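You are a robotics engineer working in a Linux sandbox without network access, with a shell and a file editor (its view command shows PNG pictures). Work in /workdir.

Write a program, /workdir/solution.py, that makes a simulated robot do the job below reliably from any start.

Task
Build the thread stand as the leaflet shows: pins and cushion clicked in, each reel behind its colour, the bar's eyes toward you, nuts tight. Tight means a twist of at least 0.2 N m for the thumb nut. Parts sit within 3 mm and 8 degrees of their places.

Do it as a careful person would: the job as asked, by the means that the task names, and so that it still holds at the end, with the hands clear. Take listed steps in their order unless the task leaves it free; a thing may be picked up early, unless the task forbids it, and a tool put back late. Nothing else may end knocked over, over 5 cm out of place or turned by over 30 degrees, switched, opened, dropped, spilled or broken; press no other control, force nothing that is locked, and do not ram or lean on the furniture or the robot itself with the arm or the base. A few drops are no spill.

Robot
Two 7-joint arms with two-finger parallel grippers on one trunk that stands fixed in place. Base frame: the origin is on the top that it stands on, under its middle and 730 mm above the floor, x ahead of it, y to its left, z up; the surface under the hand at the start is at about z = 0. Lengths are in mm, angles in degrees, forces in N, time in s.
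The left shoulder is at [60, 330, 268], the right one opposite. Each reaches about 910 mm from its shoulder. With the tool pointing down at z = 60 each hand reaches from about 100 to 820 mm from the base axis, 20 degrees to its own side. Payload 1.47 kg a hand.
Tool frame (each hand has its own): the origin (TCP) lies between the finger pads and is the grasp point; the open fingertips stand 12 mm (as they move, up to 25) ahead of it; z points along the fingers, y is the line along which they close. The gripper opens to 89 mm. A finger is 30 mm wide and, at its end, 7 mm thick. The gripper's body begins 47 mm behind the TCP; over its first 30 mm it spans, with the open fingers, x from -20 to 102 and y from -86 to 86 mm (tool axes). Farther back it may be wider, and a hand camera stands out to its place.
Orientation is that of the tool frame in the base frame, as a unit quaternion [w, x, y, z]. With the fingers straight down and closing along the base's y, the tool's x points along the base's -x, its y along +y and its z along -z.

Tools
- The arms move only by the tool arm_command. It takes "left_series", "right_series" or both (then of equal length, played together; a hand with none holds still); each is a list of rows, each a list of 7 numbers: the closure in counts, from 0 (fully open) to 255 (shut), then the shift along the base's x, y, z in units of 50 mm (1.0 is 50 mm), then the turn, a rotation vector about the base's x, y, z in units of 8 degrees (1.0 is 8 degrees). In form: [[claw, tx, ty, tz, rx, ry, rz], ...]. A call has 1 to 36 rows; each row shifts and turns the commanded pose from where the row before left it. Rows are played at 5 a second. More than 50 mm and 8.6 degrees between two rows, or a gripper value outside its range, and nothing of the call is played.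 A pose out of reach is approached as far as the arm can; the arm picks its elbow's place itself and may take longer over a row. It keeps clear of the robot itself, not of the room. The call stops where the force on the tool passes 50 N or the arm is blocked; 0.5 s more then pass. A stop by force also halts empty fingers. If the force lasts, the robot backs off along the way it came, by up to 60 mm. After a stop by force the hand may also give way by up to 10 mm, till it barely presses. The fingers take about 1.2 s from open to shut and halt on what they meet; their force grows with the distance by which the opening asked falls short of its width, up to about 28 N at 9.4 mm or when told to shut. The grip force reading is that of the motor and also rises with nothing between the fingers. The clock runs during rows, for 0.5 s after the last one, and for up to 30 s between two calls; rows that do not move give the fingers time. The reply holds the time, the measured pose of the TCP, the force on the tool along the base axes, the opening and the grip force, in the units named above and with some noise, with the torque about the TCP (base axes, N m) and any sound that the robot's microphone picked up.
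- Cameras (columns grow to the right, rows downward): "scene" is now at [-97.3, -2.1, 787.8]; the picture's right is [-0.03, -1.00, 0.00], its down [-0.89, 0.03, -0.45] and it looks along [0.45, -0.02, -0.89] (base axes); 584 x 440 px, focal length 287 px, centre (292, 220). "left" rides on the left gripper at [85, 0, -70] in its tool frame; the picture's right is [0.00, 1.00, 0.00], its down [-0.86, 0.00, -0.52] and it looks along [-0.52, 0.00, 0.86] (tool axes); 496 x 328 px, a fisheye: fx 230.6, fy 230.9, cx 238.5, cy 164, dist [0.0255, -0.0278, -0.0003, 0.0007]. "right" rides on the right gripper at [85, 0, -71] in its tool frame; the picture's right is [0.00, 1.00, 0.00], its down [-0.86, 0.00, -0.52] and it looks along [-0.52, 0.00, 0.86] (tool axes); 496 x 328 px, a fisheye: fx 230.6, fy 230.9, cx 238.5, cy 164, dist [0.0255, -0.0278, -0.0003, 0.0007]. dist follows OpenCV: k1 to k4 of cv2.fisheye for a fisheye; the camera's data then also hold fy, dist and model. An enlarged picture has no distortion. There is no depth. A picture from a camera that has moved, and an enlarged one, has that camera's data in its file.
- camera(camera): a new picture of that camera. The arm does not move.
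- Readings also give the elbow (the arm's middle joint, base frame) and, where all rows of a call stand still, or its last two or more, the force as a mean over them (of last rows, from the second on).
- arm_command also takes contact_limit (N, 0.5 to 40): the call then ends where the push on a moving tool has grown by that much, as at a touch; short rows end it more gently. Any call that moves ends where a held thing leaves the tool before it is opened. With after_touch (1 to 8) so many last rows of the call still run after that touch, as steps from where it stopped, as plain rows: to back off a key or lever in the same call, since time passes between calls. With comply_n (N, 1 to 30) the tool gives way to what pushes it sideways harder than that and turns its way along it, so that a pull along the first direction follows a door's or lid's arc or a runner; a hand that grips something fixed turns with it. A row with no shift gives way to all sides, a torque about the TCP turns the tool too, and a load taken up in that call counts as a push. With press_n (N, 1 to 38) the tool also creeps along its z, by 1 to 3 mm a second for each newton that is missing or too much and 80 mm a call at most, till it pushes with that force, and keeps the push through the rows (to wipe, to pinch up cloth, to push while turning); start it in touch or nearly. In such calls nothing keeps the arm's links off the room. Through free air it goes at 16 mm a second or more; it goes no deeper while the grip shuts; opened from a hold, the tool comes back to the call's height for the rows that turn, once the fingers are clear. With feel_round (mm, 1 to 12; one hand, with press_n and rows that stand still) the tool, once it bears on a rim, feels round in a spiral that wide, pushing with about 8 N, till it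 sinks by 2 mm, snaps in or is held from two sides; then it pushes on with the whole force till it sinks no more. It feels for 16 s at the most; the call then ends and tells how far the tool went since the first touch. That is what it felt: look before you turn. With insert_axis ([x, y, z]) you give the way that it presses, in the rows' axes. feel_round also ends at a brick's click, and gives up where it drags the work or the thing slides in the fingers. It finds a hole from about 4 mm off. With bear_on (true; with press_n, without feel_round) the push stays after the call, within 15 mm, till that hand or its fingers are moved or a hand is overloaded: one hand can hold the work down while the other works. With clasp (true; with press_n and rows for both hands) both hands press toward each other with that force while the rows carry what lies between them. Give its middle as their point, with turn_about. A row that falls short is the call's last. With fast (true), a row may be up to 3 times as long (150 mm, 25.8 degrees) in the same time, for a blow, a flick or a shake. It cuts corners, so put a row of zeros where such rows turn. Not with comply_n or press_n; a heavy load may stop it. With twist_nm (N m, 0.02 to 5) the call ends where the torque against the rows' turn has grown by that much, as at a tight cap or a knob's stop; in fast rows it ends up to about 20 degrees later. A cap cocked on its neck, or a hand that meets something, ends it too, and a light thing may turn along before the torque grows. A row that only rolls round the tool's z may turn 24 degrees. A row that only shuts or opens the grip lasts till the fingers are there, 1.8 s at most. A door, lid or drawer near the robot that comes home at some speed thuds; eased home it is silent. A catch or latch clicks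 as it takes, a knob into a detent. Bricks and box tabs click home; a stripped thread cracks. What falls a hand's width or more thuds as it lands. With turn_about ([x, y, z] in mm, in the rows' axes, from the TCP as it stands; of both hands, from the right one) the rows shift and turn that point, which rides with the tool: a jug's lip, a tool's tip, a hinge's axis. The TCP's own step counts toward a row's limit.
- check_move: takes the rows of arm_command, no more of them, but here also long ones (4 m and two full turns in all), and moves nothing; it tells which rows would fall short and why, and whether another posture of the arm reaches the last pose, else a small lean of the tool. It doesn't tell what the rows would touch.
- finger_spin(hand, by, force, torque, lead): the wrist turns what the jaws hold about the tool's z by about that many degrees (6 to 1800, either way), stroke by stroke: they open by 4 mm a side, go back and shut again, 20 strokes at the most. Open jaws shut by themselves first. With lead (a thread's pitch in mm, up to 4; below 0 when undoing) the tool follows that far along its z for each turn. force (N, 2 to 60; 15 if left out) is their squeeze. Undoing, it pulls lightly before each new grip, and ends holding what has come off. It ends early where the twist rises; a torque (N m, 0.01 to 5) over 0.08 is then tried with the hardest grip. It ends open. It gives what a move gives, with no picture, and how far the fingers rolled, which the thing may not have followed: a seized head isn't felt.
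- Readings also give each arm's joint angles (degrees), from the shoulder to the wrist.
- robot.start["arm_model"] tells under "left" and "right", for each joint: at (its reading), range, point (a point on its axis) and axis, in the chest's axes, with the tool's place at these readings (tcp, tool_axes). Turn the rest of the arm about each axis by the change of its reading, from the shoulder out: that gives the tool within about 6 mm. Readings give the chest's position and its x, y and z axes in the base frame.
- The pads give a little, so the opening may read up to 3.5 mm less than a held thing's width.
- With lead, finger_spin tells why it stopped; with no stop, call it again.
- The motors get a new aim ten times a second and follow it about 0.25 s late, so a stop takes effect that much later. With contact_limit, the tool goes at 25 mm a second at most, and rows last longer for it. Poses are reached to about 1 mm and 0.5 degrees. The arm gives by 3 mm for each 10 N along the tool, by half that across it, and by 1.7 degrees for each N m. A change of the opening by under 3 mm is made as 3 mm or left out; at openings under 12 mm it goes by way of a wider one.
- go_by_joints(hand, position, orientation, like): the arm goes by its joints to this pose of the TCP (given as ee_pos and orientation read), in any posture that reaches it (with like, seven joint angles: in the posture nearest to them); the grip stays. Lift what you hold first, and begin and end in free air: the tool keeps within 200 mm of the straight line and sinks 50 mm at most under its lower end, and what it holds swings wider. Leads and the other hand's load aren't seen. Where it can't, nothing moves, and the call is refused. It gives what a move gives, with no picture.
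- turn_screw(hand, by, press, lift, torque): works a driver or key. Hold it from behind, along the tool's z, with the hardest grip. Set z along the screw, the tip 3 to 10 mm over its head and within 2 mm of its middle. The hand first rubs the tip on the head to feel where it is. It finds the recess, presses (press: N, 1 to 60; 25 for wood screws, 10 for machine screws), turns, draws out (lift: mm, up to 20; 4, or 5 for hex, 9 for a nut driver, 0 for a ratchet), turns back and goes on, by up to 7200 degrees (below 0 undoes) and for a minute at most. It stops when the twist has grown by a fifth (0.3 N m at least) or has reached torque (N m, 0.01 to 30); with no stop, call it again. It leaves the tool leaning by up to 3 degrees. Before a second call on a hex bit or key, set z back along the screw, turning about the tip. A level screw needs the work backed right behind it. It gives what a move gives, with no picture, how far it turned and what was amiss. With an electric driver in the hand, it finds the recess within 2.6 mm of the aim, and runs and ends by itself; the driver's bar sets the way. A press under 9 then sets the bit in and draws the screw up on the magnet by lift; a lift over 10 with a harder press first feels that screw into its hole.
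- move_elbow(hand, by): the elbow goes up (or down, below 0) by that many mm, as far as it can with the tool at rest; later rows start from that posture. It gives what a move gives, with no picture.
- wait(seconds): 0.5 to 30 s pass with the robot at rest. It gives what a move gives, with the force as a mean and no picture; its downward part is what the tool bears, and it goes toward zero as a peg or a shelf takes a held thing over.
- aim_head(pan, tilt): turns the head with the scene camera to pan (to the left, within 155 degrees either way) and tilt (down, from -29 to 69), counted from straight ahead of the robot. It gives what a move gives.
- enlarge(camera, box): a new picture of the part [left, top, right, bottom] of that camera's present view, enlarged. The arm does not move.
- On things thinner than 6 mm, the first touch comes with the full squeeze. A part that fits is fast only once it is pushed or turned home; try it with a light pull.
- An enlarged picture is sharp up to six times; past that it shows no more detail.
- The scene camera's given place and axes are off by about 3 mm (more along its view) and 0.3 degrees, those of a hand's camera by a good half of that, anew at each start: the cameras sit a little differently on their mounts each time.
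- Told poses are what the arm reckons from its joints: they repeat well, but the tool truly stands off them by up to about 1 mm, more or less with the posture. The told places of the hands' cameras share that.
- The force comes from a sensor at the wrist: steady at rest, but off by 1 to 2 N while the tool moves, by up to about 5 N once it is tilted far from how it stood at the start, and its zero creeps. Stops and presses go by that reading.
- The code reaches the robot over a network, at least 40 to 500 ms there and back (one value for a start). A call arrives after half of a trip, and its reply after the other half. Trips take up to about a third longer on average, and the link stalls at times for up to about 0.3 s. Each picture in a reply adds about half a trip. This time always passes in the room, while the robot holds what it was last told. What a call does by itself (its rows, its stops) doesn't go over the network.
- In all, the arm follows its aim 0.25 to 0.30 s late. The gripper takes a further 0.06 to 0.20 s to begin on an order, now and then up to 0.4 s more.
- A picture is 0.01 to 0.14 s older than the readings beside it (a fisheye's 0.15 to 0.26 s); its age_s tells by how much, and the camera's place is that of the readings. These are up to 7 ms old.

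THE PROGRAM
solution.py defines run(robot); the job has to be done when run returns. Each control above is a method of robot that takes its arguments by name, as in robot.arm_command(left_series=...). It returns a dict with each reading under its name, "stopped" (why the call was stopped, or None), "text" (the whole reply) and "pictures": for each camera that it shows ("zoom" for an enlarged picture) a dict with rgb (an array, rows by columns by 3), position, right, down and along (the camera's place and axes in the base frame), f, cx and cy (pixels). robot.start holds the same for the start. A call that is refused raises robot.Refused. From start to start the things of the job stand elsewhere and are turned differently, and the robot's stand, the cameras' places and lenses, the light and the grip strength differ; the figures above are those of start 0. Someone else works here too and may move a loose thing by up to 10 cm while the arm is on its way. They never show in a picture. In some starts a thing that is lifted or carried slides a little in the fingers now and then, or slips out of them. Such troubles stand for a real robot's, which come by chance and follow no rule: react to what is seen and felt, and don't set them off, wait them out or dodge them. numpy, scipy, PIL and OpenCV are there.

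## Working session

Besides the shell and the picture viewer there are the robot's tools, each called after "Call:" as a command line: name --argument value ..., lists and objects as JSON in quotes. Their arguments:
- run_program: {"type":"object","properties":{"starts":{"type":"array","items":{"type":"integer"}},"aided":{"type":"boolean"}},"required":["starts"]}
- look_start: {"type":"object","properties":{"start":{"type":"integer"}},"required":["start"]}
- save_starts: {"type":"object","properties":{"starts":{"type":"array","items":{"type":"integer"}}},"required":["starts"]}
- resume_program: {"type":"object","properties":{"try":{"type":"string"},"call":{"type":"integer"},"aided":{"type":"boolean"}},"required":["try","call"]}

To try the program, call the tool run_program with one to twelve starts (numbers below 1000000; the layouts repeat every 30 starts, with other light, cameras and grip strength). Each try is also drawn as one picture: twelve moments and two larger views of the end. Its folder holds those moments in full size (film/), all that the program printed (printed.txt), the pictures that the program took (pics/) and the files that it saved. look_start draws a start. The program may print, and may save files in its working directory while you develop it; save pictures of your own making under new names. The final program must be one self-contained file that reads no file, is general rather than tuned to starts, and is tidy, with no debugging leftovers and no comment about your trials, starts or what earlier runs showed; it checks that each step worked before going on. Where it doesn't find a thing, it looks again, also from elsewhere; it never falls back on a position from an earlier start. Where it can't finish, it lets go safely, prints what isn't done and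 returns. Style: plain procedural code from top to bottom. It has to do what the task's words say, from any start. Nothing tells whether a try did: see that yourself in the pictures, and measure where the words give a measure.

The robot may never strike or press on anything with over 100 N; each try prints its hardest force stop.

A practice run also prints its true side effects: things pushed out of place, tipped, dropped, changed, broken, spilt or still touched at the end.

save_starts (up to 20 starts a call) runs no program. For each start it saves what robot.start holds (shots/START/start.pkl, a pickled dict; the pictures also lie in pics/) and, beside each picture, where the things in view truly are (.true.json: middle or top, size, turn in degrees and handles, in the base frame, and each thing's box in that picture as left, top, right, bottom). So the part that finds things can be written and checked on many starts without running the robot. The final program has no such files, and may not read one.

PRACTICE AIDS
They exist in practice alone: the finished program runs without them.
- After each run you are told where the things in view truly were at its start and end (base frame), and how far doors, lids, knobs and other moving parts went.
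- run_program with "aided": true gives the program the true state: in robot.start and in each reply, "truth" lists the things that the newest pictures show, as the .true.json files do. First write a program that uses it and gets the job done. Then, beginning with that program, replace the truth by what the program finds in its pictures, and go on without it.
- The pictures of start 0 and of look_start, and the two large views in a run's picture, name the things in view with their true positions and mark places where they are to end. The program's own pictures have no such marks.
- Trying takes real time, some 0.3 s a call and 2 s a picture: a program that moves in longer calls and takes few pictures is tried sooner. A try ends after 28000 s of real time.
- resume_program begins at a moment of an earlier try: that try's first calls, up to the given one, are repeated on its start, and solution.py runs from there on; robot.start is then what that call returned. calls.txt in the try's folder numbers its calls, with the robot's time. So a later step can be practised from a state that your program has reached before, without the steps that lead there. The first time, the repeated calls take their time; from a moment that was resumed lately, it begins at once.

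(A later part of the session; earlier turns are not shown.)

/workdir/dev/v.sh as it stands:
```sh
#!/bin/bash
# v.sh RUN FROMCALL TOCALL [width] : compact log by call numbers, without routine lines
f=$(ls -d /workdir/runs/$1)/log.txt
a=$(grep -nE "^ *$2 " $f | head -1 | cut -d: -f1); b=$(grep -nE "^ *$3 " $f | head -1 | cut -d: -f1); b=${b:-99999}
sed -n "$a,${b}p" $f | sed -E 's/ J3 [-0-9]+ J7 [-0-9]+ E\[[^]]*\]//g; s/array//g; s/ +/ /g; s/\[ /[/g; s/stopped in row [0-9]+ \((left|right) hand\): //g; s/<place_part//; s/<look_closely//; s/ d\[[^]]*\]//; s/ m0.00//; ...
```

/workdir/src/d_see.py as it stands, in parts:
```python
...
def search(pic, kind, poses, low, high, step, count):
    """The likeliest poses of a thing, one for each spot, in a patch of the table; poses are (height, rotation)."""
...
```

```bash
cd /workdir && dev/v.sh 023_start12 331 511 200
```

```text
 sits True reel [294.6 -31.9 42.4] tilt 0.0 yaw -88.1 sc 0.85 d [0.4 -0.5 0.4] T (([295, -32, 43]), -77.0, 0)
=== fill True reel [107.5 -30. 42. ] call 331
 near thimble [375.6 206.7 14.2] sc 0.21 [-0.01, 0.04] was [356.5 200.5 13. ] 0.43 T (([450, -280, 9]), -178.0, 90)
 pick False thimble
 near thimble [446.6 -285.5 3.3] tilt 90.0 yaw -92.6 sc 0.37 [0.15, 0.47] was [458.2 -285.6 10. ] 0.42 T (([450, -280, 9]), -178.0, 90)
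 pick False thimble
 near thimble [450.1 -280.6 8.9] tilt 90.0 yaw -87.1 sc 0.76 [0.03, 0.01] was [450.5 -279.2 10. ] 0.55 T (([450, -280, 9]), -178.0, 90)
401 arm pick | r [450.5 -290.6 48.2] y93 g28.0 F[-0.8 0.4 -0.5] 
402 arm pick | r [450.7 -290.9 27.6] y93 g28.0 F[-0.7 0.5 -0.2] touch 
403 arm pick | r [450.7 -290.9 28.6] y93 g28.0 F[-0.7 0.5 -0.7] 
405 arm pick | r [450.5 -291. 42.9] y93 g17.3 F[-0.2 0.7 -0.9] 
407 go_ travel<stand_up | r [149.4 124.2 205. ] y-101 g0.0 F[-0.2 0.4 -1.2] stopped (right hand): the held thing left the tool ['heard: thud']
409 arm stand_up | r [149.2 123.6 52.6] y-101 g0.0 F[-2.4 0.1 1.4] 
410 arm stand_up | r [149.2 123.1 24.5] y-101 g0.0 F[-2.4 0. 2.9] touch 
412 arm stand_up | r [149.2 123. 64. ] y-101 g36.0 F[-2.2 0.1 1.5] 
413 arm stand_up | r [149.5 124.1 198.9] y-101 g36.0 F[-0.6 0.3 -0.9] 
435 arm travel | l [298.5 175.9 88.1] y119 g36.5 F[-0.6 -0.3 4. ] the force on the tool passed its limit at 61 N (the readings are from after the stop) 
 pick False thimble
 near thimble [511.1 495.2 10.6] tilt 90.0 yaw -96.7 sc 0.08 [0.04, 0.05] was [498.1 477.8 10. ] 0.42 T (([113, 43, 9]), 27.0, 90)
 pick False thimble
```

```bash
cd /workdir && f=runs/023_start12/log.txt; a=$(grep -nE "^ *385 " $f | cut -d: -f1); sed -n "$a,+75p" $f | cut -c1-220 | grep -v "enl "; ls runs/023_start12 | grep -v pkl
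```

```text
    S bar [ 405.3 -115.3   20. ] tilt 0.0 yaw -179.6 sc 0.53 m0.53 [0.3, 0.53]
    S cushion [ 421.7 -188.3   29. ] tilt 0.0 yaw 0.0 sc 0.74 m0.74 [0.75, 0.17]
    S nut [ 516.1 -164.4   14. ] tilt 0.0 yaw 0.0 sc 0.85 m0.85 [0.26, 1.02]
    S nut [ 516.3 -211.3   14. ] tilt 0.0 yaw 0.0 sc 0.82 m0.82 [0.25, 1.04]
    S thimble [ 450.5 -279.2   10. ] tilt 90.0 yaw -88.3 sc 0.55 m0.38 [0.03, 0.12]
396  786.0 go_ travel<park | l [330.1 455.  230.2] d[ 0.4 90.2  0.3] y90 g28.0 F[-0.2  0.2  0.5] J3 -10 J7 -110 E[-65 308 537]  
397  787.5 arm set_gap<pick | r [ 330.  -365.2  230.1] d[ 0.2  0.4 -0.3] y-90 g28.0 F[-0.2  0.7 -1.3] J3 -8 J7 -92 E[ -94 -342  523]  
398  791.8 go_ travel<look_closely<pick | r [ 451.4 -290.1  204.8] d[121.6  75.5 -25.6] y92 g28.0 F[-0.6  0.5 -0.6] J3 14 J7 78 E[  48 -314  565]  
399  793.9 arm travel<look_closely | r [ 450.3 -289.4   61.4] d[-0.5  0.4  0.2] y91 g28.0 F[-0.6  0.5 -0.6] J3 15 J7 74 E[ 132 -333  557]  
    near thimble [ 450.1 -280.6    8.9] tilt 90.0 yaw -87.1 sc 0.76 m0.00 [0.03, 0.01] was [ 450.5 -279.2   10. ] 0.55 T (array([ 450., -280.,    9.]), -178.0, 90)
401  796.1 arm pick | r [ 450.5 -290.6   48.2] d[-0.2  0.5  0.2] y93 g28.0 F[-0.8  0.4 -0.5] J3 15 J7 72 E[ 143 -336  554]  
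402  798.1 arm pick | r [ 450.7 -290.9   27.6] d[0.  0.2 2.3] y93 g28.0 F[-0.7  0.5 -0.2] J3 15 J7 71 E[ 161 -339  548] stopped in row 3 (right hand): touch 
403  799.6 arm pick | r [ 450.7 -290.9   28.6] d[0. 0. 0.] y93 g28.0 F[-0.7  0.5 -0.7] J3 15 J7 71 E[ 160 -339  548]  
404  801.6 arm set_gap<pick | r [ 450.7 -290.9   28.6] d[0. 0. 0.] y93 g17.3 F[-0.8  0.8 -0.7] J3 15 J7 71 E[ 160 -339  548]  
405  803.4 arm pick | r [ 450.5 -291.    42.9] d[-0.2 -0.1  0.3] y93 g17.3 F[-0.2  0.7 -0.9] J3 15 J7 72 E[ 148 -337  552]  
    pick True thimble
406  805.8 arm rise<travel | r [ 450.3 -291.   205.3] d[-0.4 -0.1  0.3] y93 g17.3 F[-0.6  0.6 -0.6] J3 13 J7 77 E[  46 -315  565]  
407  808.9 go_ travel<stand_up | r [149.4 124.2 205. ] d[-301.3  415.1    0. ] y-101 g0.0 F[-0.2  0.4 -1.2] J3 3 J7 0 E[  81 -234  549] stopped (right hand): the held thing left the tool ['heard: thud']
408  810.4 arm travel<stand_up | r [148.7 123.2 178.5] d[-0.2 -0.8  0.2] y-101 g0.0 F[-0.2  0.4 -1.4] J3 3 J7 0 E[  83 -228  547]  
409  813.9 arm stand_up | r [149.2 123.6  52.6] d[ 0.3 -0.4 -0.7] y-101 g0.0 F[-2.4  0.1  1.4] J3 6 J7 -5 E[ 128 -102  446]  
410  816.2 arm stand_up | r [149.2 123.1  24.5] d[ 0.3 -0.9  0.2] y-101 g0.0 F[-2.4  0.   2.9] J3 6 J7 -5 E[134 -82 415] stopped in row 3 (right hand): touch 
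411  818.3 arm set_gap<stand_up | r [149.1 123.1  24.6] d[-0.1  0.   0.1] y-101 g36.0 F[-2.9  0.3  2.3] J3 6 J7 -5 E[134 -82 415]  
412  820.1 arm stand_up | r [149.2 123.   64. ] d[ 0.  -0.1 -0.5] y-101 g36.0 F[-2.2  0.1  1.5] J3 7 J7 -5 E[ 127 -111  458]  
413  823.2 arm stand_up | r [149.5 124.1 198.9] d[0.6 0.1 0.6] y-101 g36.0 F[-0.6  0.3 -0.9] J3 -5 J7 0 E[  70 -276  561]  
414  824.6 go_ travel<park<table_pictures | l [330.  365.4 230.3] d[ -0.1 -89.6   0.1] y90 g28.0 F[-0.2 -0.1  0.8] J3 -8 J7 -92 E[-94 341 523]  
415  826.1 arm rise<travel | r [149.4 124.  205. ] d[0.5 0.  0. ] y-101 g36.0 F[-0.4  0.4 -0.9] J3 -5 J7 0 E[  70 -278  561]  
416  828.9 go_ travel<park<table_pictures | r [ 330.2 -365.6  230. ] d[ 181.3 -489.6   25. ] y-90 g36.0 F[-0.1  0.8 -1. ] J3 -8 J7 -92 E[ -93 -342  523]  
    find_base True [320.3  77.2  -0. ] T [(array([320.,  77.,  64.]), -88.0, 0)]
    S bar [ 405.3 -115.2   20. ] tilt 0.0 yaw -179.7 sc 0.53 m0.53 [0.29, 0.53]
    S cushion [ 421.6 -188.3   29. ] tilt 0.0 yaw 0.0 sc 0.75 m0.75 [0.75, 0.17]
    S nut [ 516.1 -164.4   14. ] tilt 0.0 yaw 0.0 sc 0.86 m0.86 [0.25, 1.01]
    S nut [ 516.3 -211.4   14. ] tilt 0.0 yaw 0.0 sc 0.84 m0.84 [0.26, 1.04]
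    S thimble [288.9 189.4  10. ] tilt 90.0 yaw 118.6 sc 0.53 m0.37 [0.86, 0.4]
432  871.1 go_ travel<park | r [ 329.9 -455.4  230.3] d[ -0.3 -89.8   0.3] y-90 g36.0 F[-0.4  0.8 -0.8] J3 -10 J7 -110 E[ -65 -308  537]  
433  872.6 arm set_gap<pick | l [329.9 365.3 230. ] d[-0.1 -0.1 -0.3] y90 g28.0 F[ 0.  -0.2  0.7] J3 -8 J7 -92 E[-94 341 523]  
434  875.0 go_ travel<look_closely<pick | l [292.2 182.8 204.6] d[ -37.8 -182.6  -25.7] y118 g28.0 F[-0.3 -0.1  0.3] J3 -8 J7 -24 E[-43 432 528]  
435  876.8 arm travel<look_closely | l [298.5 175.9  88.1] d[ 6.3 -7.3 29.4] y119 g36.5 F[-0.6 -0.3  4. ] J3 -10 J7 -25 E[ 17 381 558] stopped in row 6 (left hand): the force on the tool passed its limit at 61 N (the rea
    pick False thimble
436  878.6 arm rise<travel | l [297.7 176.3 204. ] d[-0.8  0.4 -1. ] y119 g28.5 F[0.1 0.  0.8] J3 -7 J7 -24 E[-41 426 531]  
437  881.0 go_ travel<park<table_pictures | l [329.7 365.4 230.3] d[ 31.2 189.5  25.3] y90 g28.5 F[ 0.  -0.5  0.9] J3 -8 J7 -92 E[-94 342 523]  
438  882.4 go_ travel<park<table_pictures | r [ 329.7 -364.8  230. ] d[-0.2 90.6 -0.3] y-90 g36.0 F[-0.5  0.2 -1. ] J3 -8 J7 -92 E[ -94 -342  523]  
    find_base True [320.3  77.1  -0. ] T [(array([320.,  77.,  64.]), -88.0, 0)]
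calls.txt
film
film.png
log.txt
pics
printed.txt
solution.py
```

```bash
cd /workdir && grep -n -B6 -A3 thud runs/023_start16/log.txt | cut -c1-230; echo; for d in runs/0*; do [ -f $d/log.txt ] && grep -H "left the tool" $d/log.txt | cut -c1-150; done; ls runs | wc -l
```

```text
366-    near reel [314.6 223.2  29.4] tilt 0.0 yaw 0.0 sc 0.91 m0.00 [-0.31, 0.47] was [316.3 223.   29. ] 0.78 T (array([315., 223.,  30.]), 0.0, 0)
367-264  427.1 arm pick | l [314.6 222.9  88.9] d[ 0.  -0.3  0.8] y168 g42.9 F[ 0.4 -0.7  0.2] J3 17 J7 2 E[-21 326 555]  
368-265  429.6 arm pick | l [314.1 222.8  49.8] d[-0.5 -0.4  0.4] y168 g42.9 F[ 0.3 -0.1  0.3] J3 19 J7 3 E[ 25 317 563]  
369-266  431.5 arm set_gap<pick | l [314.2 222.8  49.8] d[-0.4 -0.4  0.4] y168 g28.5 F[ 0.4 -0.2  0.4] J3 19 J7 3 E[ 25 317 563]  
370-267  433.1 arm pick | l [315.  222.6  63.4] d[ 0.4 -0.6  0. ] y168 g28.5 F[-0.3 -0.3  0.1] J3 18 J7 3 E[  8 320 561]  
371-    pick True reel
372:268  434.8 arm rise<travel | l [314.8 222.7 205.4] d[ 0.2 -0.5  0.4] y168 g0.0 F[-0.1 -0.6  0.4] J3 13 J7 2 E[-89 339 526] stopped in row 6 (left hand): the held thing left the tool ['heard: thud']
373-269  437.4 go_ travel<park<table_pictures | l [330.3 365.3 229.7] d[ 15.5 142.6  24.3] y90 g0.0 F[ 0.3 -0.5  0.1] J3 -8 J7 -92 E[-93 342 523]  
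374-270  438.6 go_ travel<park<table_pictures | r [ 330.  -364.7  230.1] d[ 0.4 90.5  0.4] y-90 g16.8 F[-0.2 -0.1 -0.5] J3 -7 J7 -92 E[ -94 -342  522]  
375-271  438.6 enl table_pictures<survey scene p072  
--
666-484  854.9 arm settle<pick | r [ 405.6 -215.9   60.5] d[0.8 0.1 0.2] y180 g39.7 F[-0.5  0.3 -0.4] J3 1 J7 18 E[ 104 -315  562]  
667-485  856.1 arm settle<pick | r [ 404.2 -215.9   60.4] d[-0.6  0.1  0.1] y180 g39.7 F[-0.4  0.1 -0.4] J3 1 J7 18 E[ 103 -316  562]  
668-486  858.0 arm pick | r [ 404.2 -216.    39.7] d[-0.6 -0.   0.1] y180 g39.7 F[-0.2  0.1 -0.3] J3 1 J7 19 E[ 122 -310  559]  
669-487  859.9 arm set_gap<pick | r [ 404.2 -216.    39.6] d[-0.6 -0.  -0. ] y180 g17.9 F[-0.5  0.2 -0.7] J3 1 J7 19 E[ 122 -310  559]  
670-488  861.5 arm pick | r [ 403.9 -216.1   53.6] d[-0.9 -0.1 -0. ] y180 g17.9 F[-0.4  0.1 -0.9] J3 1 J7 18 E[ 109 -314  561]  
671-    pick True bar
672:489  862.9 arm rise<travel | r [ 404.5 -216.1  204.9] d[-0.3 -0.1 -0.1] y180 g0.0 F[-0.6 -0.2 -0.8] J3 2 J7 18 E[  14 -342  562] stopped in row 5 (right hand): the held thing left the tool ['heard: thud']
673-490  864.1 go_ travel<park<table_pictures | l [330.3 364.6 229.9] d[  0.4 -90.4   0.2] y90 g42.9 F[0.4 0.  0. ] J3 -7 J7 -92 E[-94 341 523]  
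674-491  867.1 go_ travel<park<table_pictures | r [ 330.3 -364.1  229.8] d[ -74.2 -148.    24.9] y-90 g0.0 F[-0.4  0.4 -0.6] J3 -7 J7 -92 E[ -94 -341  523]  
675-492  867.1 enl table_pictures<survey scene p156  

runs/020_start7/log.txt: 16   39.8 arm slide_base<face_base<prepare_base | l [341.8 105.4  92.3] d[-44.5  61.2   0.3] y125 g0.0 F[-0.1  0.4 -0.3] J3 6
runs/020_start7/log.txt: 31   69.2 arm slide_base<face_base<prepare_base | l [374.9  58.4  92. ] d[-11.5  56.2  -0. ] y96 g0.0 F[ 0.1  0.1 -0.1] J3 -2
runs/023_start12/log.txt:407  808.9 go_ travel<stand_up | r [149.4 124.2 205. ] d[-301.3  415.1    0. ] y-101 g0.0 F[-0.2  0.4 -1.2] J3 3 J7 0 E[  81 
runs/023_start16/log.txt:268  434.8 arm rise<travel | l [314.8 222.7 205.4] d[ 0.2 -0.5  0.4] y168 g0.0 F[-0.1 -0.6  0.4] J3 13 J7 2 E[-89 339 526] st
runs/023_start16/log.txt:489  862.9 arm rise<travel | r [ 404.5 -216.1  204.9] d[-0.3 -0.1 -0.1] y180 g0.0 F[-0.6 -0.2 -0.8] J3 2 J7 18 E[  14 -342  5
60
```

```bash
cd /workdir && dev/v.sh 023_start19 385 520 260 | head -50
```

```text
 sits True reel [241.2 -154.5 42.9] tilt 0.0 yaw -91.4 sc 0.90 d [0.5 -0.9 0.7] T (([241, -154, 43]), -59.0, 0)
=== fill True reel [107.5 -30. 42. ] call 385
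 near thimble [338.8 -438.2 9.2] tilt 90.0 yaw -82.5 sc 0.74 [0.07, 0.15] was [341.8 -436.2 10. ] 0.66 T (([339, -438, 9]), -173.0, 90)
409 arm pick | r [339.9 -448.7 48.3] y98 g28.0 F[0.4 0.1 0.7] 
410 arm pick | r [340.4 -449.3 27.4] y98 g28.0 F[0.6 -0.2 0.7] touch 
411 arm pick | r [340.2 -449.4 28.3] y98 g28.0 F[0.5 0.3 0.5] 
413 arm pick | r [339.5 -449.4 42.4] y98 g17.2 F[0.5 0. 0.1] 
REFUSED go_by_joints travel<stand_up it found no way there; nothing moved
416 arm put_back<stand_up | r [339.9 -449.6 28.3] y98 g17.2 F[0.3 0.4 0.9] touch 
 near thimble [337.8 -438.6 8.9] tilt 90.0 yaw -81.6 sc 0.75 [0.08, 0.15] was [339.7 -437.1 10. ] 0.61 T (([338, -438, 9]), -172.0, 90)
441 arm pick | r [339.2 -449. 48.2] y99 g27.5 F[0.5 0.1 0.3] 
442 arm pick | r [339.6 -449.5 27.3] y99 g27.5 F[0.4 0.2 1. ] touch 
443 arm pick | r [339.5 -449.4 28.3] y99 g27.5 F[0.4 0.1 0.3] 
445 arm pick | r [339.5 -449.4 42. ] y99 g17.2 F[0.3 0.1 0.1] 
REFUSED go_by_joints travel<stand_up it found no way there; nothing moved
448 arm put_back<stand_up | r [339.8 -449.2 28.1] y99 g17.2 F[0.1 -0.1 1.1] touch 
 near thimble [338. -438.7 9.3] tilt 90.0 yaw -80.9 sc 0.73 [0.07, 0.13] was [340. -437.4 10. ] 0.59 T (([338, -438, 9]), -171.0, 90)
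473 arm pick | r [339. -448.8 48.3] y99 g27.5 F[0.2 0.1 0.3] 
476 arm pick | r [340.1 -449.2 27.5] y99 g27.5 F[-0.3 -0.2 0.7] touch 
477 arm pick | r [339.9 -449.1 28.3] y99 g27.5 F[0.2 -0.1 0.1] 
479 arm pick | r [340. -449.2 42. ] y99 g17.2 F[0.2 -0.2 0.2] 
REFUSED go_by_joints travel<stand_up it found no way there; nothing moved
482 arm put_back<stand_up | r [339.4 -449.3 28.1] y99 g17.2 F[-0.1 -0.1 0.9] touch 
 near thimble [341. -437.2 11.7] sc 0.15 [0.12, 0.28] was [340.9 -437.2 13. ] 0.50 T (([338, -438, 9]), -171.0, 90)
 near thimble [337.3 -438.7 8.8] tilt 90.0 yaw -80.5 sc 0.74 [0.07, 0.14] was [337.3 -438.4 8.6] 0.50 T (([338, -438, 9]), -171.0, 90)
511 arm pick | r [339.8 -448.5 48.6] y100 g27.5 F[0.2 0. 0.2] 
513 arm pick | r [338.6 -449.3 27.5] y99 g27.5 F[0. 0.2 0.4] touch 
514 arm pick | r [338.8 -449.4 28.1] y99 g27.5 F[0. -0.3 0.1] 
516 arm pick | r [338.4 -449.1 42.6] y99 g17.5 F[0.1 -0.1 0.1] 
REFUSED go_by_joints travel<stand_up it found no way there; nothing moved
519 arm put_back<stand_up | r [338.9 -449.2 28.1] y99 g17.5 F[0. -0.1 0.5] touch 
```

```bash
cd /workdir && dev/s.sh '023_start17' && dev/v.sh 023_start17 100 260 200 | head -90
```

```text
023_start17 pi@114 pi@448[HNNuuNNuNuNiiiiu] pi@472 pi!FAIL@611[pp] 
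101 arm pick | r [300.1 -211.2 63.9] y-144 g5.9 F[0.5 -0.1 0.1] 
 base_in base [322.5 88.5 -0.5] tilt 0.0 yaw -88.2 sc 0.82 T [(([323, 89, 64]), -88.0, 0)]
 held True pin off [-0.1 0.1 4.7] tilt -0.2 lean -0.2 sc 0.78 Toff [0.8 -0.5 4.8] Ttilt 0
107 arm insert | r [288.8 195.8 61.5] y-108 g5.9 F[0.5 0. 0.2] 
110 arm insert | r [289. 194.9 55.3] y-108 g5.9 F[0.6 -0.1 0.6] touch 
111 arm feel_in<insert | r [288.9 195.5 43.6] y-108 g5.9 F[0.2 -0.2 0.9] SANK ['went: [-0.2, 0.6, -9.1]', 'heard: snap']
 insert True pin short -2.6 click True
 sits True pin [288.5 195. 40.9] tilt 0.0 yaw -88.2 sc 0.72 d [-0.6 0. -0.7] T (([289, 196, 42]), 31.0, 1)
=== fill True pin [-107.5 -30. 42. ] call 114
 near pin [300.2 -165.6 45.7] sc 0.77 [0.06, 0.05] was [300.5 -165. 44. ] 0.67 T (([300, -165, 45]), 0.0, 0)
120 arm pick | r [300.5 -165.3 118. ] y180 g16.6 F[0.2 -0.2 0.3] 
121 arm pick | r [300.3 -165.1 49.6] y180 g16.6 F[0.2 -0.2 0.2] 
123 arm pick | r [301.1 -165.3 64. ] y180 g5.9 F[0.5 -0.2 0.2] 
 base_in base [323. 88.8 -0.1] tilt 0.0 yaw -88.0 sc 0.82 T [(([323, 89, 64]), -88.0, 0)]
 held True pin off [-0.8 0.2 4.3] tilt -0.1 lean -0.1 sc 0.81 Toff [-0.8 0.2 5.1] Ttilt 0
129 arm insert | r [290.8 151.5 61.5] y-96 g5.9 F[0.6 -0.2 -0.2] 
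131 arm insert | r [290.8 152.9 55.1] y-96 g5.9 F[0.1 -0.4 0.7] touch 
132 arm feel_in<insert | r [292.1 155.2 47.4] y-96 g5.9 F[0.2 -0.2 0.9] SANK ['went: [1.3, 2.0, -4.9]']
 held True pin off [-2.1 0.2 2.4] tilt 2.0 lean -0.6 sc 0.77 Toff [-0.2 -0. 1.4] Ttilt 4
 insert True pin short 3.1 click False
136 arm press_home<finish_seat | r [291. 152.1 120.6] y-96 g16.6 F[0.3 0.2 0.5] 
138 arm press_home<finish_seat | r [293.1 156.2 106.4] y-96 g0.0 F[0.6 0.2 15.9] 
139 arm press_home<finish_seat | r [288.1 148. 112.7] y-96 g0.0 F[0.4 0.1 0.4] 
 near pin [335.2 -165.2 45.5] sc 0.82 [0.06, 0.06] was [335.6 -165.4 44. ] 0.76 T (([335, -165, 45]), 0.0, 0)
164 arm pick | r [334.9 -166.2 117.2] y-144 g16.6 F[0.5 0.1 0.5] 
166 arm pick | r [334.8 -164.7 49.7] y-144 g16.6 F[0.3 0.2 0.1] 
168 arm pick | r [335.4 -164.9 63.2] y-144 g5.9 F[0.2 0.2 0.1] 
171 arm travel<bring | r [297.5 164.2 116.2] y-96 g5.9 F[0.9 0.7 40.9] ['heard: snap']
176 arm rise<travel | r [293. 157.4 96.4] y174 g5.9 F[0.3 2. -1. ] the force on the tool passed its limit at 50 N (the readings are from after the stop) 
183 arm travel<bring | r [292.9 153. 106.3] y-42 g5.9 F[1.3 0.5 2.3] the force on the tool passed its limit at 50 N (the readings are from after the stop) 
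191 arm put_back | r [335.4 -165.2 47.4] y-144 g5.5 F[0.7 0.8 0.9] touch 
 near pin [335.2 -165.7 45.2] sc 0.79 [0.08, 0.07] was [335.6 -165.4 44. ] 0.76 T (([335, -165, 45]), -8.0, 0)
216 arm pick | r [334.6 -165.7 116.6] y-138 g16.6 F[0.4 0.1 0.3] 
217 arm pick | r [334.3 -166.2 48.9] y-138 g16.6 F[0.6 0.2 0.4] 
219 arm pick | r [335.2 -165.9 63.1] y-138 g5.9 F[0.3 0.2 0.3] 
239 arm put_back | r [335.2 -166.5 47.4] y-138 g5.5 F[0.8 0. 0.8] 
```

```bash
cd /workdir && f=runs/023_start17/log.txt; a=$(grep -nE "^ *124 " $f | cut -d: -f1); sed -n "$a,+24p" $f | cut -c1-260; a=$(grep -nE "^ *168 " $f | cut -d: -f1); sed -n "$a,+30p" $f | cut -c1-260
```

```text
124  219.9 arm rise<travel | r [ 300.6 -165.6  204.9] d[ 0.4  0.  -0.1] y180 g5.9 F[ 0.2 -0.1  0.2] J3 13 J7 27 E[ -66 -362  536]  
125  221.6 go_ travel<bring<place_part | r [290.1 153.2 205. ] d[-10.1 318.8   0. ] y-96 g5.9 F[0.2 0.1 0.7] J3 12 J7 -17 E[ 122 -226  540]  
126  223.4 arm travel<bring | r [290.9 150.8  85.1] d[ 0.3 -1.2  0.6] y-96 g5.9 F[ 0.4 -0.2  0.2] J3 11 J7 -16 E[ 147 -193  518]  
127  223.4 enl measure_base right p043  
    base_in base [323.   88.8  -0.1] tilt 0.0 yaw -88.0 sc 0.82 m0.00  T [(array([323.,  89.,  64.]), -88.0, 0)]
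128  223.4 enl measure_held right p044  
    held True pin off [-0.8  0.2  4.3] tilt -0.1 lean -0.1 sc 0.81 Toff [-0.8  0.2  5.1] Ttilt 0
129  226.4 arm insert | r [290.8 151.5  61.5] d[ 0.1 -1.5  0.3] y-96 g5.9 F[ 0.6 -0.2 -0.2] J3 11 J7 -15 E[ 153 -184  510]  
130  227.6 arm settle<insert<place_part | r [290.6 153.   61.2] d[-0.1 -0.  -0. ] y-96 g5.9 F[ 0.4 -0.2  0.1] J3 11 J7 -15 E[ 153 -183  510]  
131  229.7 arm insert<place_part | r [290.8 152.9  55.1] d[ 0.1 -0.1 11.9] y-96 g5.9 F[ 0.1 -0.4  0.7] J3 11 J7 -15 E[ 155 -181  507] stopped in row 8 (right hand): touch 
132  241.2 arm feel_in<insert<place_part | r [292.1 155.2  47.4] d[ 1.3  2.3 -7.7] y-96 g5.9 F[ 0.2 -0.2  0.9] J3 12 J7 -15 E[ 162 -176  501] stopped in row 3 (right hand): it sank and bears again, or is held from two sides ['the right tool went since the firs
133  241.2 enl measure_held right p045  
    held True pin off [-2.1  0.2  2.4] tilt 2.0 lean -0.6 sc 0.77 Toff [-0.2 -0.   1.4] Ttilt 4
    insert True pin short 3.1 click False
134  243.4 arm set_gap<finish_seat<place_part | r [292.1 155.2  47.4] d[0. 0. 0.] y-96 g16.6 F[0.3 0.1 0.2] J3 12 J7 -15 E[ 162 -176  501]  
135  244.8 arm rise<finish_seat | r [291.6 155.2 124. ] d[-0.5  0.   0.3] y-96 g16.6 F[0.3 0.  0.1] J3 13 J7 -15 E[ 141 -204  525]  
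136  246.0 arm press_home<finish_seat | r [291.  152.1 120.6] d[ 0.3 -0.1 -0. ] y-96 g16.6 F[0.3 0.2 0.5] J3 13 J7 -15 E[ 140 -207  527]  
137  247.8 arm set_gap<press_home<finish_seat<place_part | r [291.  152.1 120.6] d[ 0.3 -0.1 -0. ] y-96 g0.0 F[0.2 0.2 0.4] J3 13 J7 -15 E[ 140 -207  527]  
138  253.0 arm press_home<finish_seat | r [293.1 156.2 106.4] d[ 2.4  4.  11.8] y-96 g0.0 F[ 0.6  0.2 15.9] J3 13 J7 -14 E[ 144 -200  523]  
139  254.2 arm press_home<finish_seat | r [288.1 148.  112.7] d[ -2.6  -4.2 -10.9] y-96 g0.0 F[0.4 0.1 0.4] J3 13 J7 -15 E[ 141 -207  527]  
140  255.8 arm set_gap<press_home<finish_seat<place_part | r [288.1 148.  112.7] d[0. 0. 0.] y-96 g16.6 F[0.5 0.1 0.4] J3 13 J7 -15 E[ 141 -207  527]  
141  256.9 go_ travel<park<table_pictures | l [330.1 364.3 230.2] d[  0.5 -91.3  -0.1] y90 g0.0 F[-0.3  0.2 -0.2] J3 -8 J7 -92 E[-94 342 522]  
142  258.5 arm rise<travel | r [288.8 148.1 205.2] d[0.7 0.1 0.2] y-96 g16.6 F[0.  0.2 0.4] J3 15 J7 -16 E[ 122 -232  542]  
143  260.8 go_ travel<park<table_pictures | r [ 329.4 -364.7  229.7] d[  41.3 -512.7   24.7] y-90 g16.6 F[0.4 0.3 0.2] J3 -8 J7 -92 E[ -94 -342  523]  
144  260.8 enl table_pictures<survey scene p046  
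168  303.5 arm pick | r [ 335.4 -164.9   63.2] d[ 0.2  0.3 -0.3] y-144 g5.9 F[0.2 0.2 0.1] J3 -4 J7 -4 E[  65 -330  566]  
    pick True pin
169  305.4 arm rise<travel | r [ 335.  -164.9  205.3] d[-0.2  0.3  0.3] y-144 g5.9 F[0.3 0.3 0.1] J3 -2 J7 -4 E[ -16 -382  551]  
170  307.1 go_ travel<bring<place_part | r [290.6 152.9 204.6] d[-44.6 318.1  -0.4] y-96 g5.9 F[0.3 0.3 0.4] J3 15 J7 -17 E[ 125 -227  540]  
171  308.7 arm travel<bring | r [297.5 164.2 116.2] d[ 6.4 11.8 31. ] y-96 g5.9 F[ 0.9  0.7 40.9] J3 11 J7 -16 E[ 141 -201  524]  ['heard: snap']
172  310.4 arm rise<travel | r [291.4 151.3 174.5] d[ -6.1 -12.9 -30.5] y-96 g5.9 F[0.2 0.2 0.1] J3 13 J7 -18 E[ 129 -222  537]  
173  311.6 arm rise<travel | r [292.  152.1 205.1] d[0.6 0.8 0.1] y-96 g5.9 F[0.3 0.3 0.4] J3 13 J7 -18 E[ 123 -228  540]  
174  314.1 go_ travel<bring<place_part | r [290.9 152.7 205.5] d[-0.5  1.4  0.5] y174 g5.9 F[-0.3  0.1  0. ] J3 1 J7 70 E[ 112 -223  541]  
175  315.9 arm travel<bring | r [297.1 165.  115.9] d[ 6.  12.5 30.7] y174 g5.9 F[ 0.7  1.5 40.8] J3 2 J7 70 E[ 128 -194  524]  
176  316.6 arm rise<travel | r [293.  157.4  96.4] d[  -4.1   -7.6 -108.6] y174 g5.9 F[ 0.3  2.  -1. ] J3 2 J7 70 E[ 131 -188  520] stopped in row 1 (right hand): the force on the tool passed its limit at 50 N (the readings are from after the stop) 
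177  318.2 arm rise<travel | r [293.7 156.3 206.8] d[ 0.7 -1.1  1.8] y174 g5.9 F[0.5 0.2 0.2] J3 2 J7 71 E[ 115 -221  539]  
178  322.9 go_ travel<bring<place_part | r [291.  152.7 205.4] d[-2.  -4.7  0.4] y12 g5.9 F[0.4 0.2 0.1] J3 6 J7 -126 E[ 116 -225  541]  
179  324.7 arm travel<bring | r [295.1 160.2 105.4] d[ 3.9  7.7 20.2] y12 g5.9 F[ 0.5 -0.5 29.6] J3 3 J7 -127 E[ 132 -192  522]  
180  326.3 arm rise<travel | r [291.2 152.3 184.3] d[ -3.9  -7.9 -20.7] y12 g5.9 F[0.5 0.4 0.2] J3 5 J7 -126 E[ 119 -217  537]  
181  327.5 arm rise<travel | r [290.8 152.6 204.8] d[-0.4  0.3 -0.2] y12 g5.9 F[0.4 0.4 0.3] J3 5 J7 -126 E[ 116 -224  541]  
182  329.4 go_ travel<bring<place_part | r [291.  152.9 205.4] d[-0.2  0.6  0.4] y-42 g5.9 F[0.2 0.2 0.4] J3 7 J7 -72 E[ 118 -225  540]  
183  330.9 arm travel<bring | r [292.9 153.  106.3] d[ 1.7  0.6 21.1] y-42 g5.9 F[1.3 0.5 2.3] J3 8 J7 -71 E[ 138 -197  523] stopped in row 5 (right hand): the force on the tool passed its limit at 50 N (the readings are from after the stop) 
184  332.5 arm rise<travel | r [292.6 152.7 204.5] d[-0.3 -0.3 -0.5] y-42 g5.9 F[0.2 0.1 0.2] J3 10 J7 -72 E[ 121 -225  540]  
185  337.5 go_ travel<bring<place_part | r [291.6 152.2 205.8] d[-1.3 -0.8  0.8] y102 g5.9 F[0.4 0.4 0.1] J3 -7 J7 141 E[ 106 -219  541]  
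186  339.3 arm travel<bring | r [295.1 161.3 105.6] d[ 3.9  8.8 20.4] y102 g5.9 F[ 0.7  0.8 29.9] J3 -8 J7 139 E[ 115 -185  522]  
187  340.9 arm rise<travel | r [290.9 153.  183.9] d[ -4.2  -8.3 -21.1] y102 g5.9 F[ 0.3  0.1 -0.1] J3 -8 J7 140 E[ 107 -212  537]  
188  342.1 arm rise<travel | r [291.  152.8 204.5] d[ 0.1 -0.2 -0.5] y102 g5.9 F[0.4 0.3 0. ] J3 -8 J7 140 E[ 104 -220  541]  
189  345.6 go_ travel<put_back | r [ 334.5 -164.4  205.4] d[  43.6 -317.4    0.4] y-144 g5.5 F[0.5 0.6 0.3] J3 -4 J7 -3 E[ -13 -386  551]  
190  347.3 arm travel | r [ 335.2 -165.    89. ] d[ 0.4 -0.3 -0.7] y-144 g5.5 F[0.3 0.1 0.4] J3 -4 J7 -4 E[  44 -346  565]  
191  349.9 arm put_back<place_part | r [ 335.4 -165.2   47.4] d[ 0.6 -0.5 -0.3] y-144 g5.5 F[0.7 0.8 0.9] J3 -4 J7 -5 E[  79 -321  565] stopped in row 4 (right hand): touch 
192  351.5 arm set_gap<put_back<place_part | r [ 335.4 -165.2   47.3] d[ 0.   0.  -0.1] y-144 g16.6 F[0.6 0.6 0.4] J3 -4 J7 -5 E[  79 -321  565]  
193  352.7 go_ travel<park<table_pictures | l [329.8 364.9 229.8] d[ -0.5 -90.8   0. ] y90 g0.0 F[ 0.   0.1 -0.1] J3 -8 J7 -92 E[-94 342 522]  
194  354.5 arm rise<travel | r [ 335.3 -165.4  204.9] d[-0.1 -0.2 -0.1] y-144 g16.6 F[0.5 0.3 0.3] J3 -3 J7 -4 E[ -16 -384  551]  
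195  357.0 go_ travel<park<table_pictures | r [ 329.9 -365.5  230.1] d[  -5.5 -200.3   25.1] y-90 g16.6 F[0.5 0.4 0.6] J3 -8 J7 -92 E[ -95 -342  522]  
196  357.0 enl table_pictures<survey scene p062  
197  357.0 enl table_pictures<survey scene p063  
```

```bash
cd /workdir && f=runs/023_start19/log.txt; a=$(grep -nE "^ *413 " $f | cut -d: -f1); sed -n "$a,+8p" $f | cut -c1-260; grep -n "sits False" -B12 $f | cut -c1-220 | head -70
```

```text
413  698.2 arm pick | r [ 339.5 -449.4   42.4] d[-0.9 -0.1  0. ] y98 g17.2 F[0.5 0.  0.1] J3 12 J7 39 E[  91 -341  564]  
    pick True thimble
414  700.3 arm rise<travel | r [ 340.3 -449.5  204.9] d[-0.1 -0.2 -0.1] y98 g17.2 F[0.3 0.3 0.3] J3 9 J7 45 E[   2 -272  554]  
REFUSED go_by_joints travel<stand_up it found no way there; nothing moved
415  702.2 arm travel | r [ 339.9 -449.    67.9] d[-0.3  0.4 -0.4] y98 g17.2 F[0.4 0.4 0.5] J3 10 J7 41 E[  69 -326  566]  
416  704.8 arm put_back<stand_up | r [ 339.9 -449.6   28.3] d[-0.3 -0.2  2. ] y98 g17.2 F[0.3 0.4 0.9] J3 10 J7 39 E[ 103 -351  562] stopped in row 4 (right hand): touch 
417  706.4 arm set_gap<put_back<stand_up | r [ 339.9 -449.7   28.3] d[ 0.  -0.1  0. ] y98 g27.5 F[0.3 0.3 0.2] J3 10 J7 39 E[ 103 -351  562]  
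418  707.5 go_ travel<park<table_pictures | l [330.  364.6 230.5] d[  0.  -90.5   0.2] y90 g43.2 F[ 0.  -0.2  0.3] J3 -8 J7 -92 E[-94 341 522]  
419  709.5 arm rise<travel | r [ 339.1 -449.6  205. ] d[-0.8  0.   0. ] y98 g27.5 F[0.3 0.  0.5] J3 7 J7 45 E[  -1 -275  554]  
144-    base_in base [274.6 -46.7   0.1] tilt 0.0 yaw -91.0 sc 0.79 m0.00  T [(array([274., -47.,  64.]), -92.0, 0)]
145-104  183.9 enl measure_held right p040  
146-    held True pin off [1.3 0.1 3.5] tilt -9.8 lean -9.7 sc 0.76 Toff [ 1.8 -0.4  3.1] Ttilt 0
147-105  186.7 arm insert | r [245.9  61.5  60.7] d[-0.3  0.7 -0.1] y-108 g6.0 F[0.5 0.  0.2] J3 2 J7 -6 E[ 115 -217  538]  
148-106  187.9 arm settle<insert<place_part | r [245.9  61.5  60.7] d[-0.3  0.7 -0.1] y-108 g6.0 F[ 0.6 -0.1  0.3] J3 2 J7 -5 E[ 115 -217  538]  
149-107  189.1 arm settle<insert<place_part | r [246.7  60.3  60.6] d[ 0.5 -0.5 -0.2] y-108 g6.0 F[ 0.4 -0.3  0.2] J3 2 J7 -5 E[ 116 -216  537]  
150-108  191.3 arm insert<place_part | r [246.   60.8  54.3] d[-0.2  0.  11.5] y-108 g6.0 F[ 0.5 -0.1  0.8] J3 2 J7 -5 E[ 117 -213  536] stopped in row 8 (right hand): touch 
151-109  202.2 arm feel_in<insert<place_part | r [246.6  61.2  45.1] d[ 0.6  0.4 -9.2] y-108 g6.0 F[ 0.2 -0.4  1.3] J3 3 J7 -6 E[ 123 -207  532] stopped in row 3 (right hand): it sank and bears again, or is held from two
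152-    insert True pin short -0.7 click True
153-110  203.8 arm set_gap<finish_seat<place_part | r [246.6  61.1  45. ] d[ 0.  -0.1 -0.1] y-108 g16.8 F[ 0.7 -0.2  0.3] J3 3 J7 -6 E[ 123 -207  532]  
154-111  205.2 arm rise<finish_seat | r [246.4  60.7 123.8] d[-0.2 -0.5  0.1] y-108 g16.8 F[ 0.9 -0.1  0.4] J3 4 J7 -6 E[ 102 -245  550]  
155-112  205.2 enl sits right p041  
156:    sits False pin [246.2  60.   39.3] tilt 0.0 yaw -91.0 sc 0.70 m0.00  d [-0.4 -1.3 -2.9] T (array([247.,  62.,  42.]), 52.0, 2)
--
283-    base_in base [273.5 -47.3   0.2] tilt 0.0 yaw -91.1 sc 0.85 m0.00  T [(array([274., -47.,  64.]), -92.0, 0)]
284-202  343.3 enl measure_held right p072  
285-    held True pin off [ 1.  -0.   3.3] tilt -0.4 lean -0.3 sc 0.77 Toff [ 2.2 -0.3  3. ] Ttilt 0
286-203  346.3 arm insert | r [243.2 -69.2  61.2] d[ 0.7 -0.2  0.7] y-132 g6.0 F[ 0.4 -0.1 -0.2] J3 11 J7 4 E[  55 -320  566]  
287-204  347.5 arm settle<insert<place_part | r [243.2 -69.4  59.9] d[ 0.7 -0.4 -0.6] y-132 g6.0 F[ 0.2 -0.1 -0.1] J3 11 J7 4 E[  56 -319  565]  
288-205  348.7 arm settle<insert<place_part | r [242.1 -68.1  60.9] d[-0.4  0.9  0.4] y-132 g6.0 F[ 0.2 -0.1  0.2] J3 11 J7 4 E[  56 -320  565]  
289-206  350.6 arm insert<place_part | r [242. -69.  55.] d[-0.5 -0.  12.5] y-132 g6.0 F[-0.1 -0.5  0.4] J3 12 J7 4 E[  59 -316  565] stopped in row 7 (right hand): touch 
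290-207  360.3 arm feel_in<insert<place_part | r [240.6 -68.   43.5] d[ -1.4   1.  -11.5] y-132 g6.0 F[ 0.  -1.1  1.4] J3 14 J7 11 E[  66 -307  565] stopped in row 3 (right hand): it sank and bears again, or is held from
291-    insert True pin short -2.0 click True
292-208  361.7 arm set_gap<finish_seat<place_part | r [240.6 -68.   43.4] d[ 0.   0.  -0.1] y-132 g16.8 F[0.1 0.1 0.4] J3 14 J7 11 E[  66 -307  565]  
293-209  363.3 arm rise<finish_seat | r [240.5 -68.2 123.8] d[-0.1 -0.2  0.1] y-132 g16.8 F[ 0.2 -0.1  0. ] J3 11 J7 3 E[  11 -365  559]  
294-210  363.3 enl sits right p073  
295:    sits False pin [242.6 -67.7  43.9] tilt 0.0 yaw -91.1 sc 0.30 m0.00  d [-0.4  0.5  1.8] T (array([242., -67.,  42.]), 95.0, 2)
```

```bash
cd /workdir && cat > dev/t55.py <<'E'
import sys,re,glob,numpy as np
np.set_printoptions(precision=1,suppress=True)
for pat in sys.argv[1:]:
  for d in sorted(glob.glob('/workdir/runs/'+pat)):
    try: L=open(d+'/log.txt').read().split('\n')
    except: continue
    for i,l in enumerate(L):
        if 'feel_in' in l:
            kind=next((m.split()[2] for m in L[i:i+6] if m.startswith('    insert')),'?')
            if kind not in('pin','cushion'): continue
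            m=re.search(r'\| (.) \[([^]]*)\] d\[([^]]*)\] y(-?\d+)',l); p=np.array(m[2].split(),float)
            sh=np.array([60,330 if m[1]=='l' else -330]); w=p[:2]-sh; r=np.linalg.norm(w); u=w/r
            we=re.search(r'touch: \[([^]]*)\]',l); we=np.array(we[1].split(','),float) if we else np.zeros(3)
            t=float(l.split()[1])-float(L[i-1].split()[1]) if not L[i-1].startswith('    ') else 0
            print(d.split('/')[-1],kind[:3],m[1],f'r{r:.0f} out {we[:2]@u:5.1f} side {we[0]*u[1]-we[1]*u[0]:5.1f} z {we[2]:5.1f} t{t:4.1f}', 'SNAP' if 'snap' in l else '---', re.search(r'hand\): (.{0,30})',l)[1] if 'hand):' in l else '')
E
python dev/t55.py '020*' '021*' '023*' | sort -k4 | awk '{print}' | cut -c1-110 | head -120
```

```text
023_start19 pin r r252 out   0.1 side  -0.1 z  -9.6 t 3.2 SNAP it sank and bears again, or is
020_start24 pin r r254 out  -0.3 side   0.2 z  -7.5 t 3.3 SNAP it sank and bears again, or is
023_start24 pin r r261 out   0.1 side  -0.0 z  -7.8 t 3.8 SNAP it sank and bears again, or is
020_start0 pin r r264 out   0.5 side   0.0 z  -9.8 t 3.8 SNAP it sank and bears again, or is
023_start7 pin r r267 out  -2.8 side   1.2 z -11.5 t 5.0 SNAP it sank and bears again, or is
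020_start24 pin r r282 out   0.6 side  -0.1 z  -8.2 t 4.3 SNAP it sank and bears again, or is
023_start19 pin r r286 out   0.4 side  -0.2 z  -7.8 t 3.8 SNAP it sank and bears again, or is
020_start19 pin r r287 out   1.5 side  -1.4 z -11.8 t 6.2 SNAP it sank and bears again, or is
023_start24 pin r r294 out   0.5 side  -0.4 z  -9.7 t 3.5 SNAP it sank and bears again, or is
020_start0 pin r r296 out  -0.7 side  -0.4 z  -9.5 t 3.5 SNAP it sank and bears again, or is
023_start7 pin r r307 out   0.4 side   0.1 z  -8.5 t 3.2 SNAP it sank and bears again, or is
020_start24 pin r r312 out  -0.1 side  -0.0 z  -8.8 t 3.6 SNAP it sank and bears again, or is
020_start19 pin r r317 out   0.5 side  -0.2 z  -8.5 t 3.5 SNAP it sank and bears again, or is
023_start19 pin r r318 out   0.5 side  -1.3 z  -7.3 t 9.7 SNAP it sank and bears again, or is
023_start24 pin r r327 out   0.9 side  -0.1 z  -8.4 t 3.6 SNAP it sank and bears again, or is
020_start22 pin r r330 out  -0.0 side  -0.1 z  -7.9 t 4.1 SNAP it sank and bears again, or is
020_start0 pin r r336 out   1.3 side   1.9 z -11.4 t 4.8 SNAP it sank and bears again, or is
023_start16 pin r r340 out   0.6 side  -0.4 z  -7.5 t 3.9 SNAP it sank and bears again, or is
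023_start7 pin r r344 out   0.4 side  -0.1 z  -7.9 t 3.6 SNAP it sank and bears again, or is
020_start24 pin r r345 out  -0.2 side   0.0 z  -9.0 t 3.2 SNAP it sank and bears again, or is
020_start19 pin r r350 out   1.0 side  -0.1 z -11.9 t 5.1 SNAP it sank and bears again, or is
023_start19 pin r r357 out   0.4 side  -0.0 z  -8.0 t 3.8 SNAP it sank and bears again, or is
023_start24 pin r r362 out   0.1 side   0.0 z  -9.4 t 3.3 SNAP it sank and bears again, or is
020_start22 pin r r362 out  -0.6 side  -0.7 z -13.4 t 5.2 SNAP it sank and bears again, or is
020_start0 pin r r372 out   0.3 side  -0.6 z  -6.2 t 4.7 SNAP it sank and bears again, or is
023_start16 pin r r375 out   0.5 side  -0.0 z  -9.7 t 3.3 SNAP it sank and bears again, or is
020_start24 pin r r380 out  -0.1 side  -0.1 z  -6.5 t 3.9 SNAP it sank and bears again, or is
023_start12 pin r r381 out   0.5 side  -0.2 z  -9.2 t 3.5 SNAP it sank and bears again, or is
023_start28 pin r r382 out   0.6 side  -0.3 z  -8.1 t 3.7 SNAP it sank and bears again, or is
023_start7 pin r r383 out   0.5 side   0.2 z  -8.2 t 3.6 SNAP it sank and bears again, or is
020_start19 pin r r385 out   0.2 side   0.2 z  -7.5 t 3.3 SNAP it sank and bears again, or is
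023_start19 pin r r395 out   0.3 side   0.1 z  -9.2 t 3.6 SNAP it sank and bears again, or is
020_start22 pin r r396 out   0.5 side  -0.4 z  -9.6 t 3.9 SNAP it sank and bears again, or is
023_start24 pin r r399 out  -0.4 side  -1.0 z  -8.2 t13.4 SNAP it sank and bears again, or is
023_start16 pin r r411 out   0.4 side  -0.0 z  -8.8 t 3.4 SNAP it sank and bears again, or is
020_start0 pin r r411 out   0.7 side   1.2 z -11.0 t 4.4 SNAP it sank and bears again, or is
023_start12 pin r r413 out   0.4 side  -0.3 z  -9.4 t 3.6 SNAP it sank and bears again, or is
023_start28 pin r r415 out   0.5 side   0.0 z  -9.6 t 3.3 SNAP it sank and bears again, or is
020_start24 pin r r416 out  -0.1 side  -0.2 z  -7.5 t 3.3 SNAP it sank and bears again, or is
023_start24 cus r r419 out  -0.0 side   0.3 z  -0.4 t17.6 --- 
023_start14 pin r r422 out   0.0 side  -0.4 z -11.8 t 3.5 SNAP it sank and bears again, or is
020_start19 pin r r422 out   0.4 side   0.0 z  -7.5 t 3.3 SNAP it sank and bears again, or is
020_start0 cus r r422 out  -1.9 side  -1.0 z -13.2 t 5.4 SNAP it sank and bears again, or is
023_start7 pin r r424 out   0.7 side  -0.2 z  -7.7 t 3.3 SNAP it sank and bears again, or is
023_start7 cus r r429 out   0.1 side   0.2 z -15.6 t 3.6 SNAP it sank and bears again, or is
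020_start22 pin r r432 out   0.8 side  -0.4 z  -8.4 t 4.1 SNAP it sank and bears again, or is
023_start19 pin r r433 out   0.7 side   0.2 z  -6.7 t10.9 SNAP it sank and bears again, or is
020_start28 pin r r440 out   0.1 side   0.3 z -10.2 t 3.2 SNAP it sank and bears again, or is
023_start24 pin r r440 out   0.7 side  -0.2 z  -7.7 t 3.8 SNAP it sank and bears again, or is
023_start16 pin r r449 out   0.4 side   0.1 z  -7.6 t 3.9 SNAP it sank and bears again, or is
020_start19 cus r r449 out   4.5 side   1.0 z -15.1 t11.3 --- it sank and bears again, or is
020_start19 cus r r449 out  -0.1 side   0.1 z -12.1 t 5.5 --- it sank and bears again, or is
023_start12 pin r r449 out  -0.3 side   0.1 z -13.4 t 3.9 SNAP it sank and bears again, or is
023_start28 pin r r451 out   0.4 side   0.0 z  -8.3 t 3.7 SNAP it sank and bears again, or is
020_start0 pin r r451 out  -1.5 side  -0.9 z -11.1 t 9.0 SNAP it sank and bears again, or is
020_start19 pin r r459 out   0.9 side  -0.2 z  -7.5 t 3.3 SNAP it sank and bears again, or is
023_start14 pin r r460 out   0.2 side  -0.6 z  -6.1 t 3.8 SNAP it sank and bears again, or is
023_start14 pin r r460 out  -0.3 side   0.3 z  -1.1 t17.4 --- 
023_start7 pin r r462 out  -0.2 side  -0.5 z  -6.2 t 3.8 SNAP it sank and bears again, or is
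020_start22 pin r r467 out   0.4 side  -0.6 z -21.4 t 5.3 SNAP it sank and bears again, or is
020_start28 pin r r472 out   0.4 side   0.1 z  -9.1 t 3.6 SNAP it sank and bears again, or is
020_start16 pin r r484 out  -1.3 side  -3.2 z  -4.5 t17.3 --- 
020_start16 pin r r485 out   0.1 side   1.8 z  -0.6 t17.2 --- 
023_start12 pin r r486 out  -0.0 side  -0.1 z -12.3 t 3.8 SNAP it sank and bears again, or is
023_start16 pin r r486 out  -0.6 side  -0.1 z -10.3 t 3.1 SNAP it sank and bears again, or is
023_start16 pin r r487 out   0.4 side  -0.4 z  -7.3 t 3.3 --- it sank and bears again, or is
020_start16 pin r r487 out  -2.8 side  -3.9 z  -8.4 t 7.4 --- it sank and bears again, or is
020_start16 pin r r488 out   1.8 side   1.8 z -10.0 t 6.2 --- it sank and bears again, or is
020_start22 cus r r488 out  -3.0 side  -0.3 z -15.3 t 7.9 SNAP it sank and bears again, or is
023_start28 pin r r489 out   0.7 side  -0.0 z -10.5 t 3.4 SNAP it sank and bears again, or is
020_start16 pin r r495 out   7.9 side  -3.9 z -34.8 t19.5 --- it sank and bears again, or is
023_start17 pin r r497 out   0.7 side  -0.2 z  -9.1 t 3.7 SNAP it sank and bears again, or is
023_start16 cus r r501 out  -1.1 side   0.0 z  -2.7 t 7.8 SNAP it sank and bears again, or is
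020_start28 pin r r505 out  -1.7 side   0.8 z -12.2 t 7.7 SNAP it sank and bears again, or is
020_start22 pin r r506 out   0.4 side  -0.3 z  -9.4 t 3.6 SNAP it sank and bears again, or is
023_start12 pin r r522 out   0.0 side  -0.2 z  -7.5 t 4.2 SNAP it sank and bears again, or is
023_start28 pin r r525 out   0.5 side  -0.1 z  -8.8 t 3.4 SNAP it sank and bears again, or is
023_start16 pin r r526 out   0.1 side   0.0 z  -8.3 t 3.3 SNAP it sank and bears again, or is
020_start16 pin r r526 out   0.1 side   0.0 z  -8.9 t 3.3 SNAP it sank and bears again, or is
023_start17 pin r r536 out   0.7 side  -0.3 z -12.1 t 3.4 SNAP it sank and bears again, or is
023_start17 pin r r538 out   2.4 side   0.3 z  -4.9 t11.5 --- it sank and bears again, or is
020_start28 pin r r539 out   0.6 side  -0.0 z  -8.5 t 3.4 SNAP it sank and bears again, or is
023_start28 cus r r539 out  -1.4 side  -0.1 z  -2.3 t 7.3 SNAP it sank and bears again, or is
023_start12 pin r r561 out   0.5 side  -0.2 z  -9.1 t 3.7 SNAP it sank and bears again, or is
023_start28 pin r r564 out   0.7 side  -0.1 z  -7.8 t 3.9 SNAP it sank and bears again, or is
023_start17 pin r r573 out   0.5 side  -0.4 z  -9.1 t10.0 SNAP it sank and bears again, or is
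020_start28 pin r r574 out  -0.1 side  -0.0 z  -8.3 t 3.4 SNAP it sank and bears again, or is
020_start28 cus r r598 out  -0.4 side   0.0 z -15.0 t 3.7 SNAP it sank and bears again, or is
020_start28 pin r r612 out   0.4 side  -0.2 z  -9.8 t 3.4 SNAP it sank and bears again, or is
```

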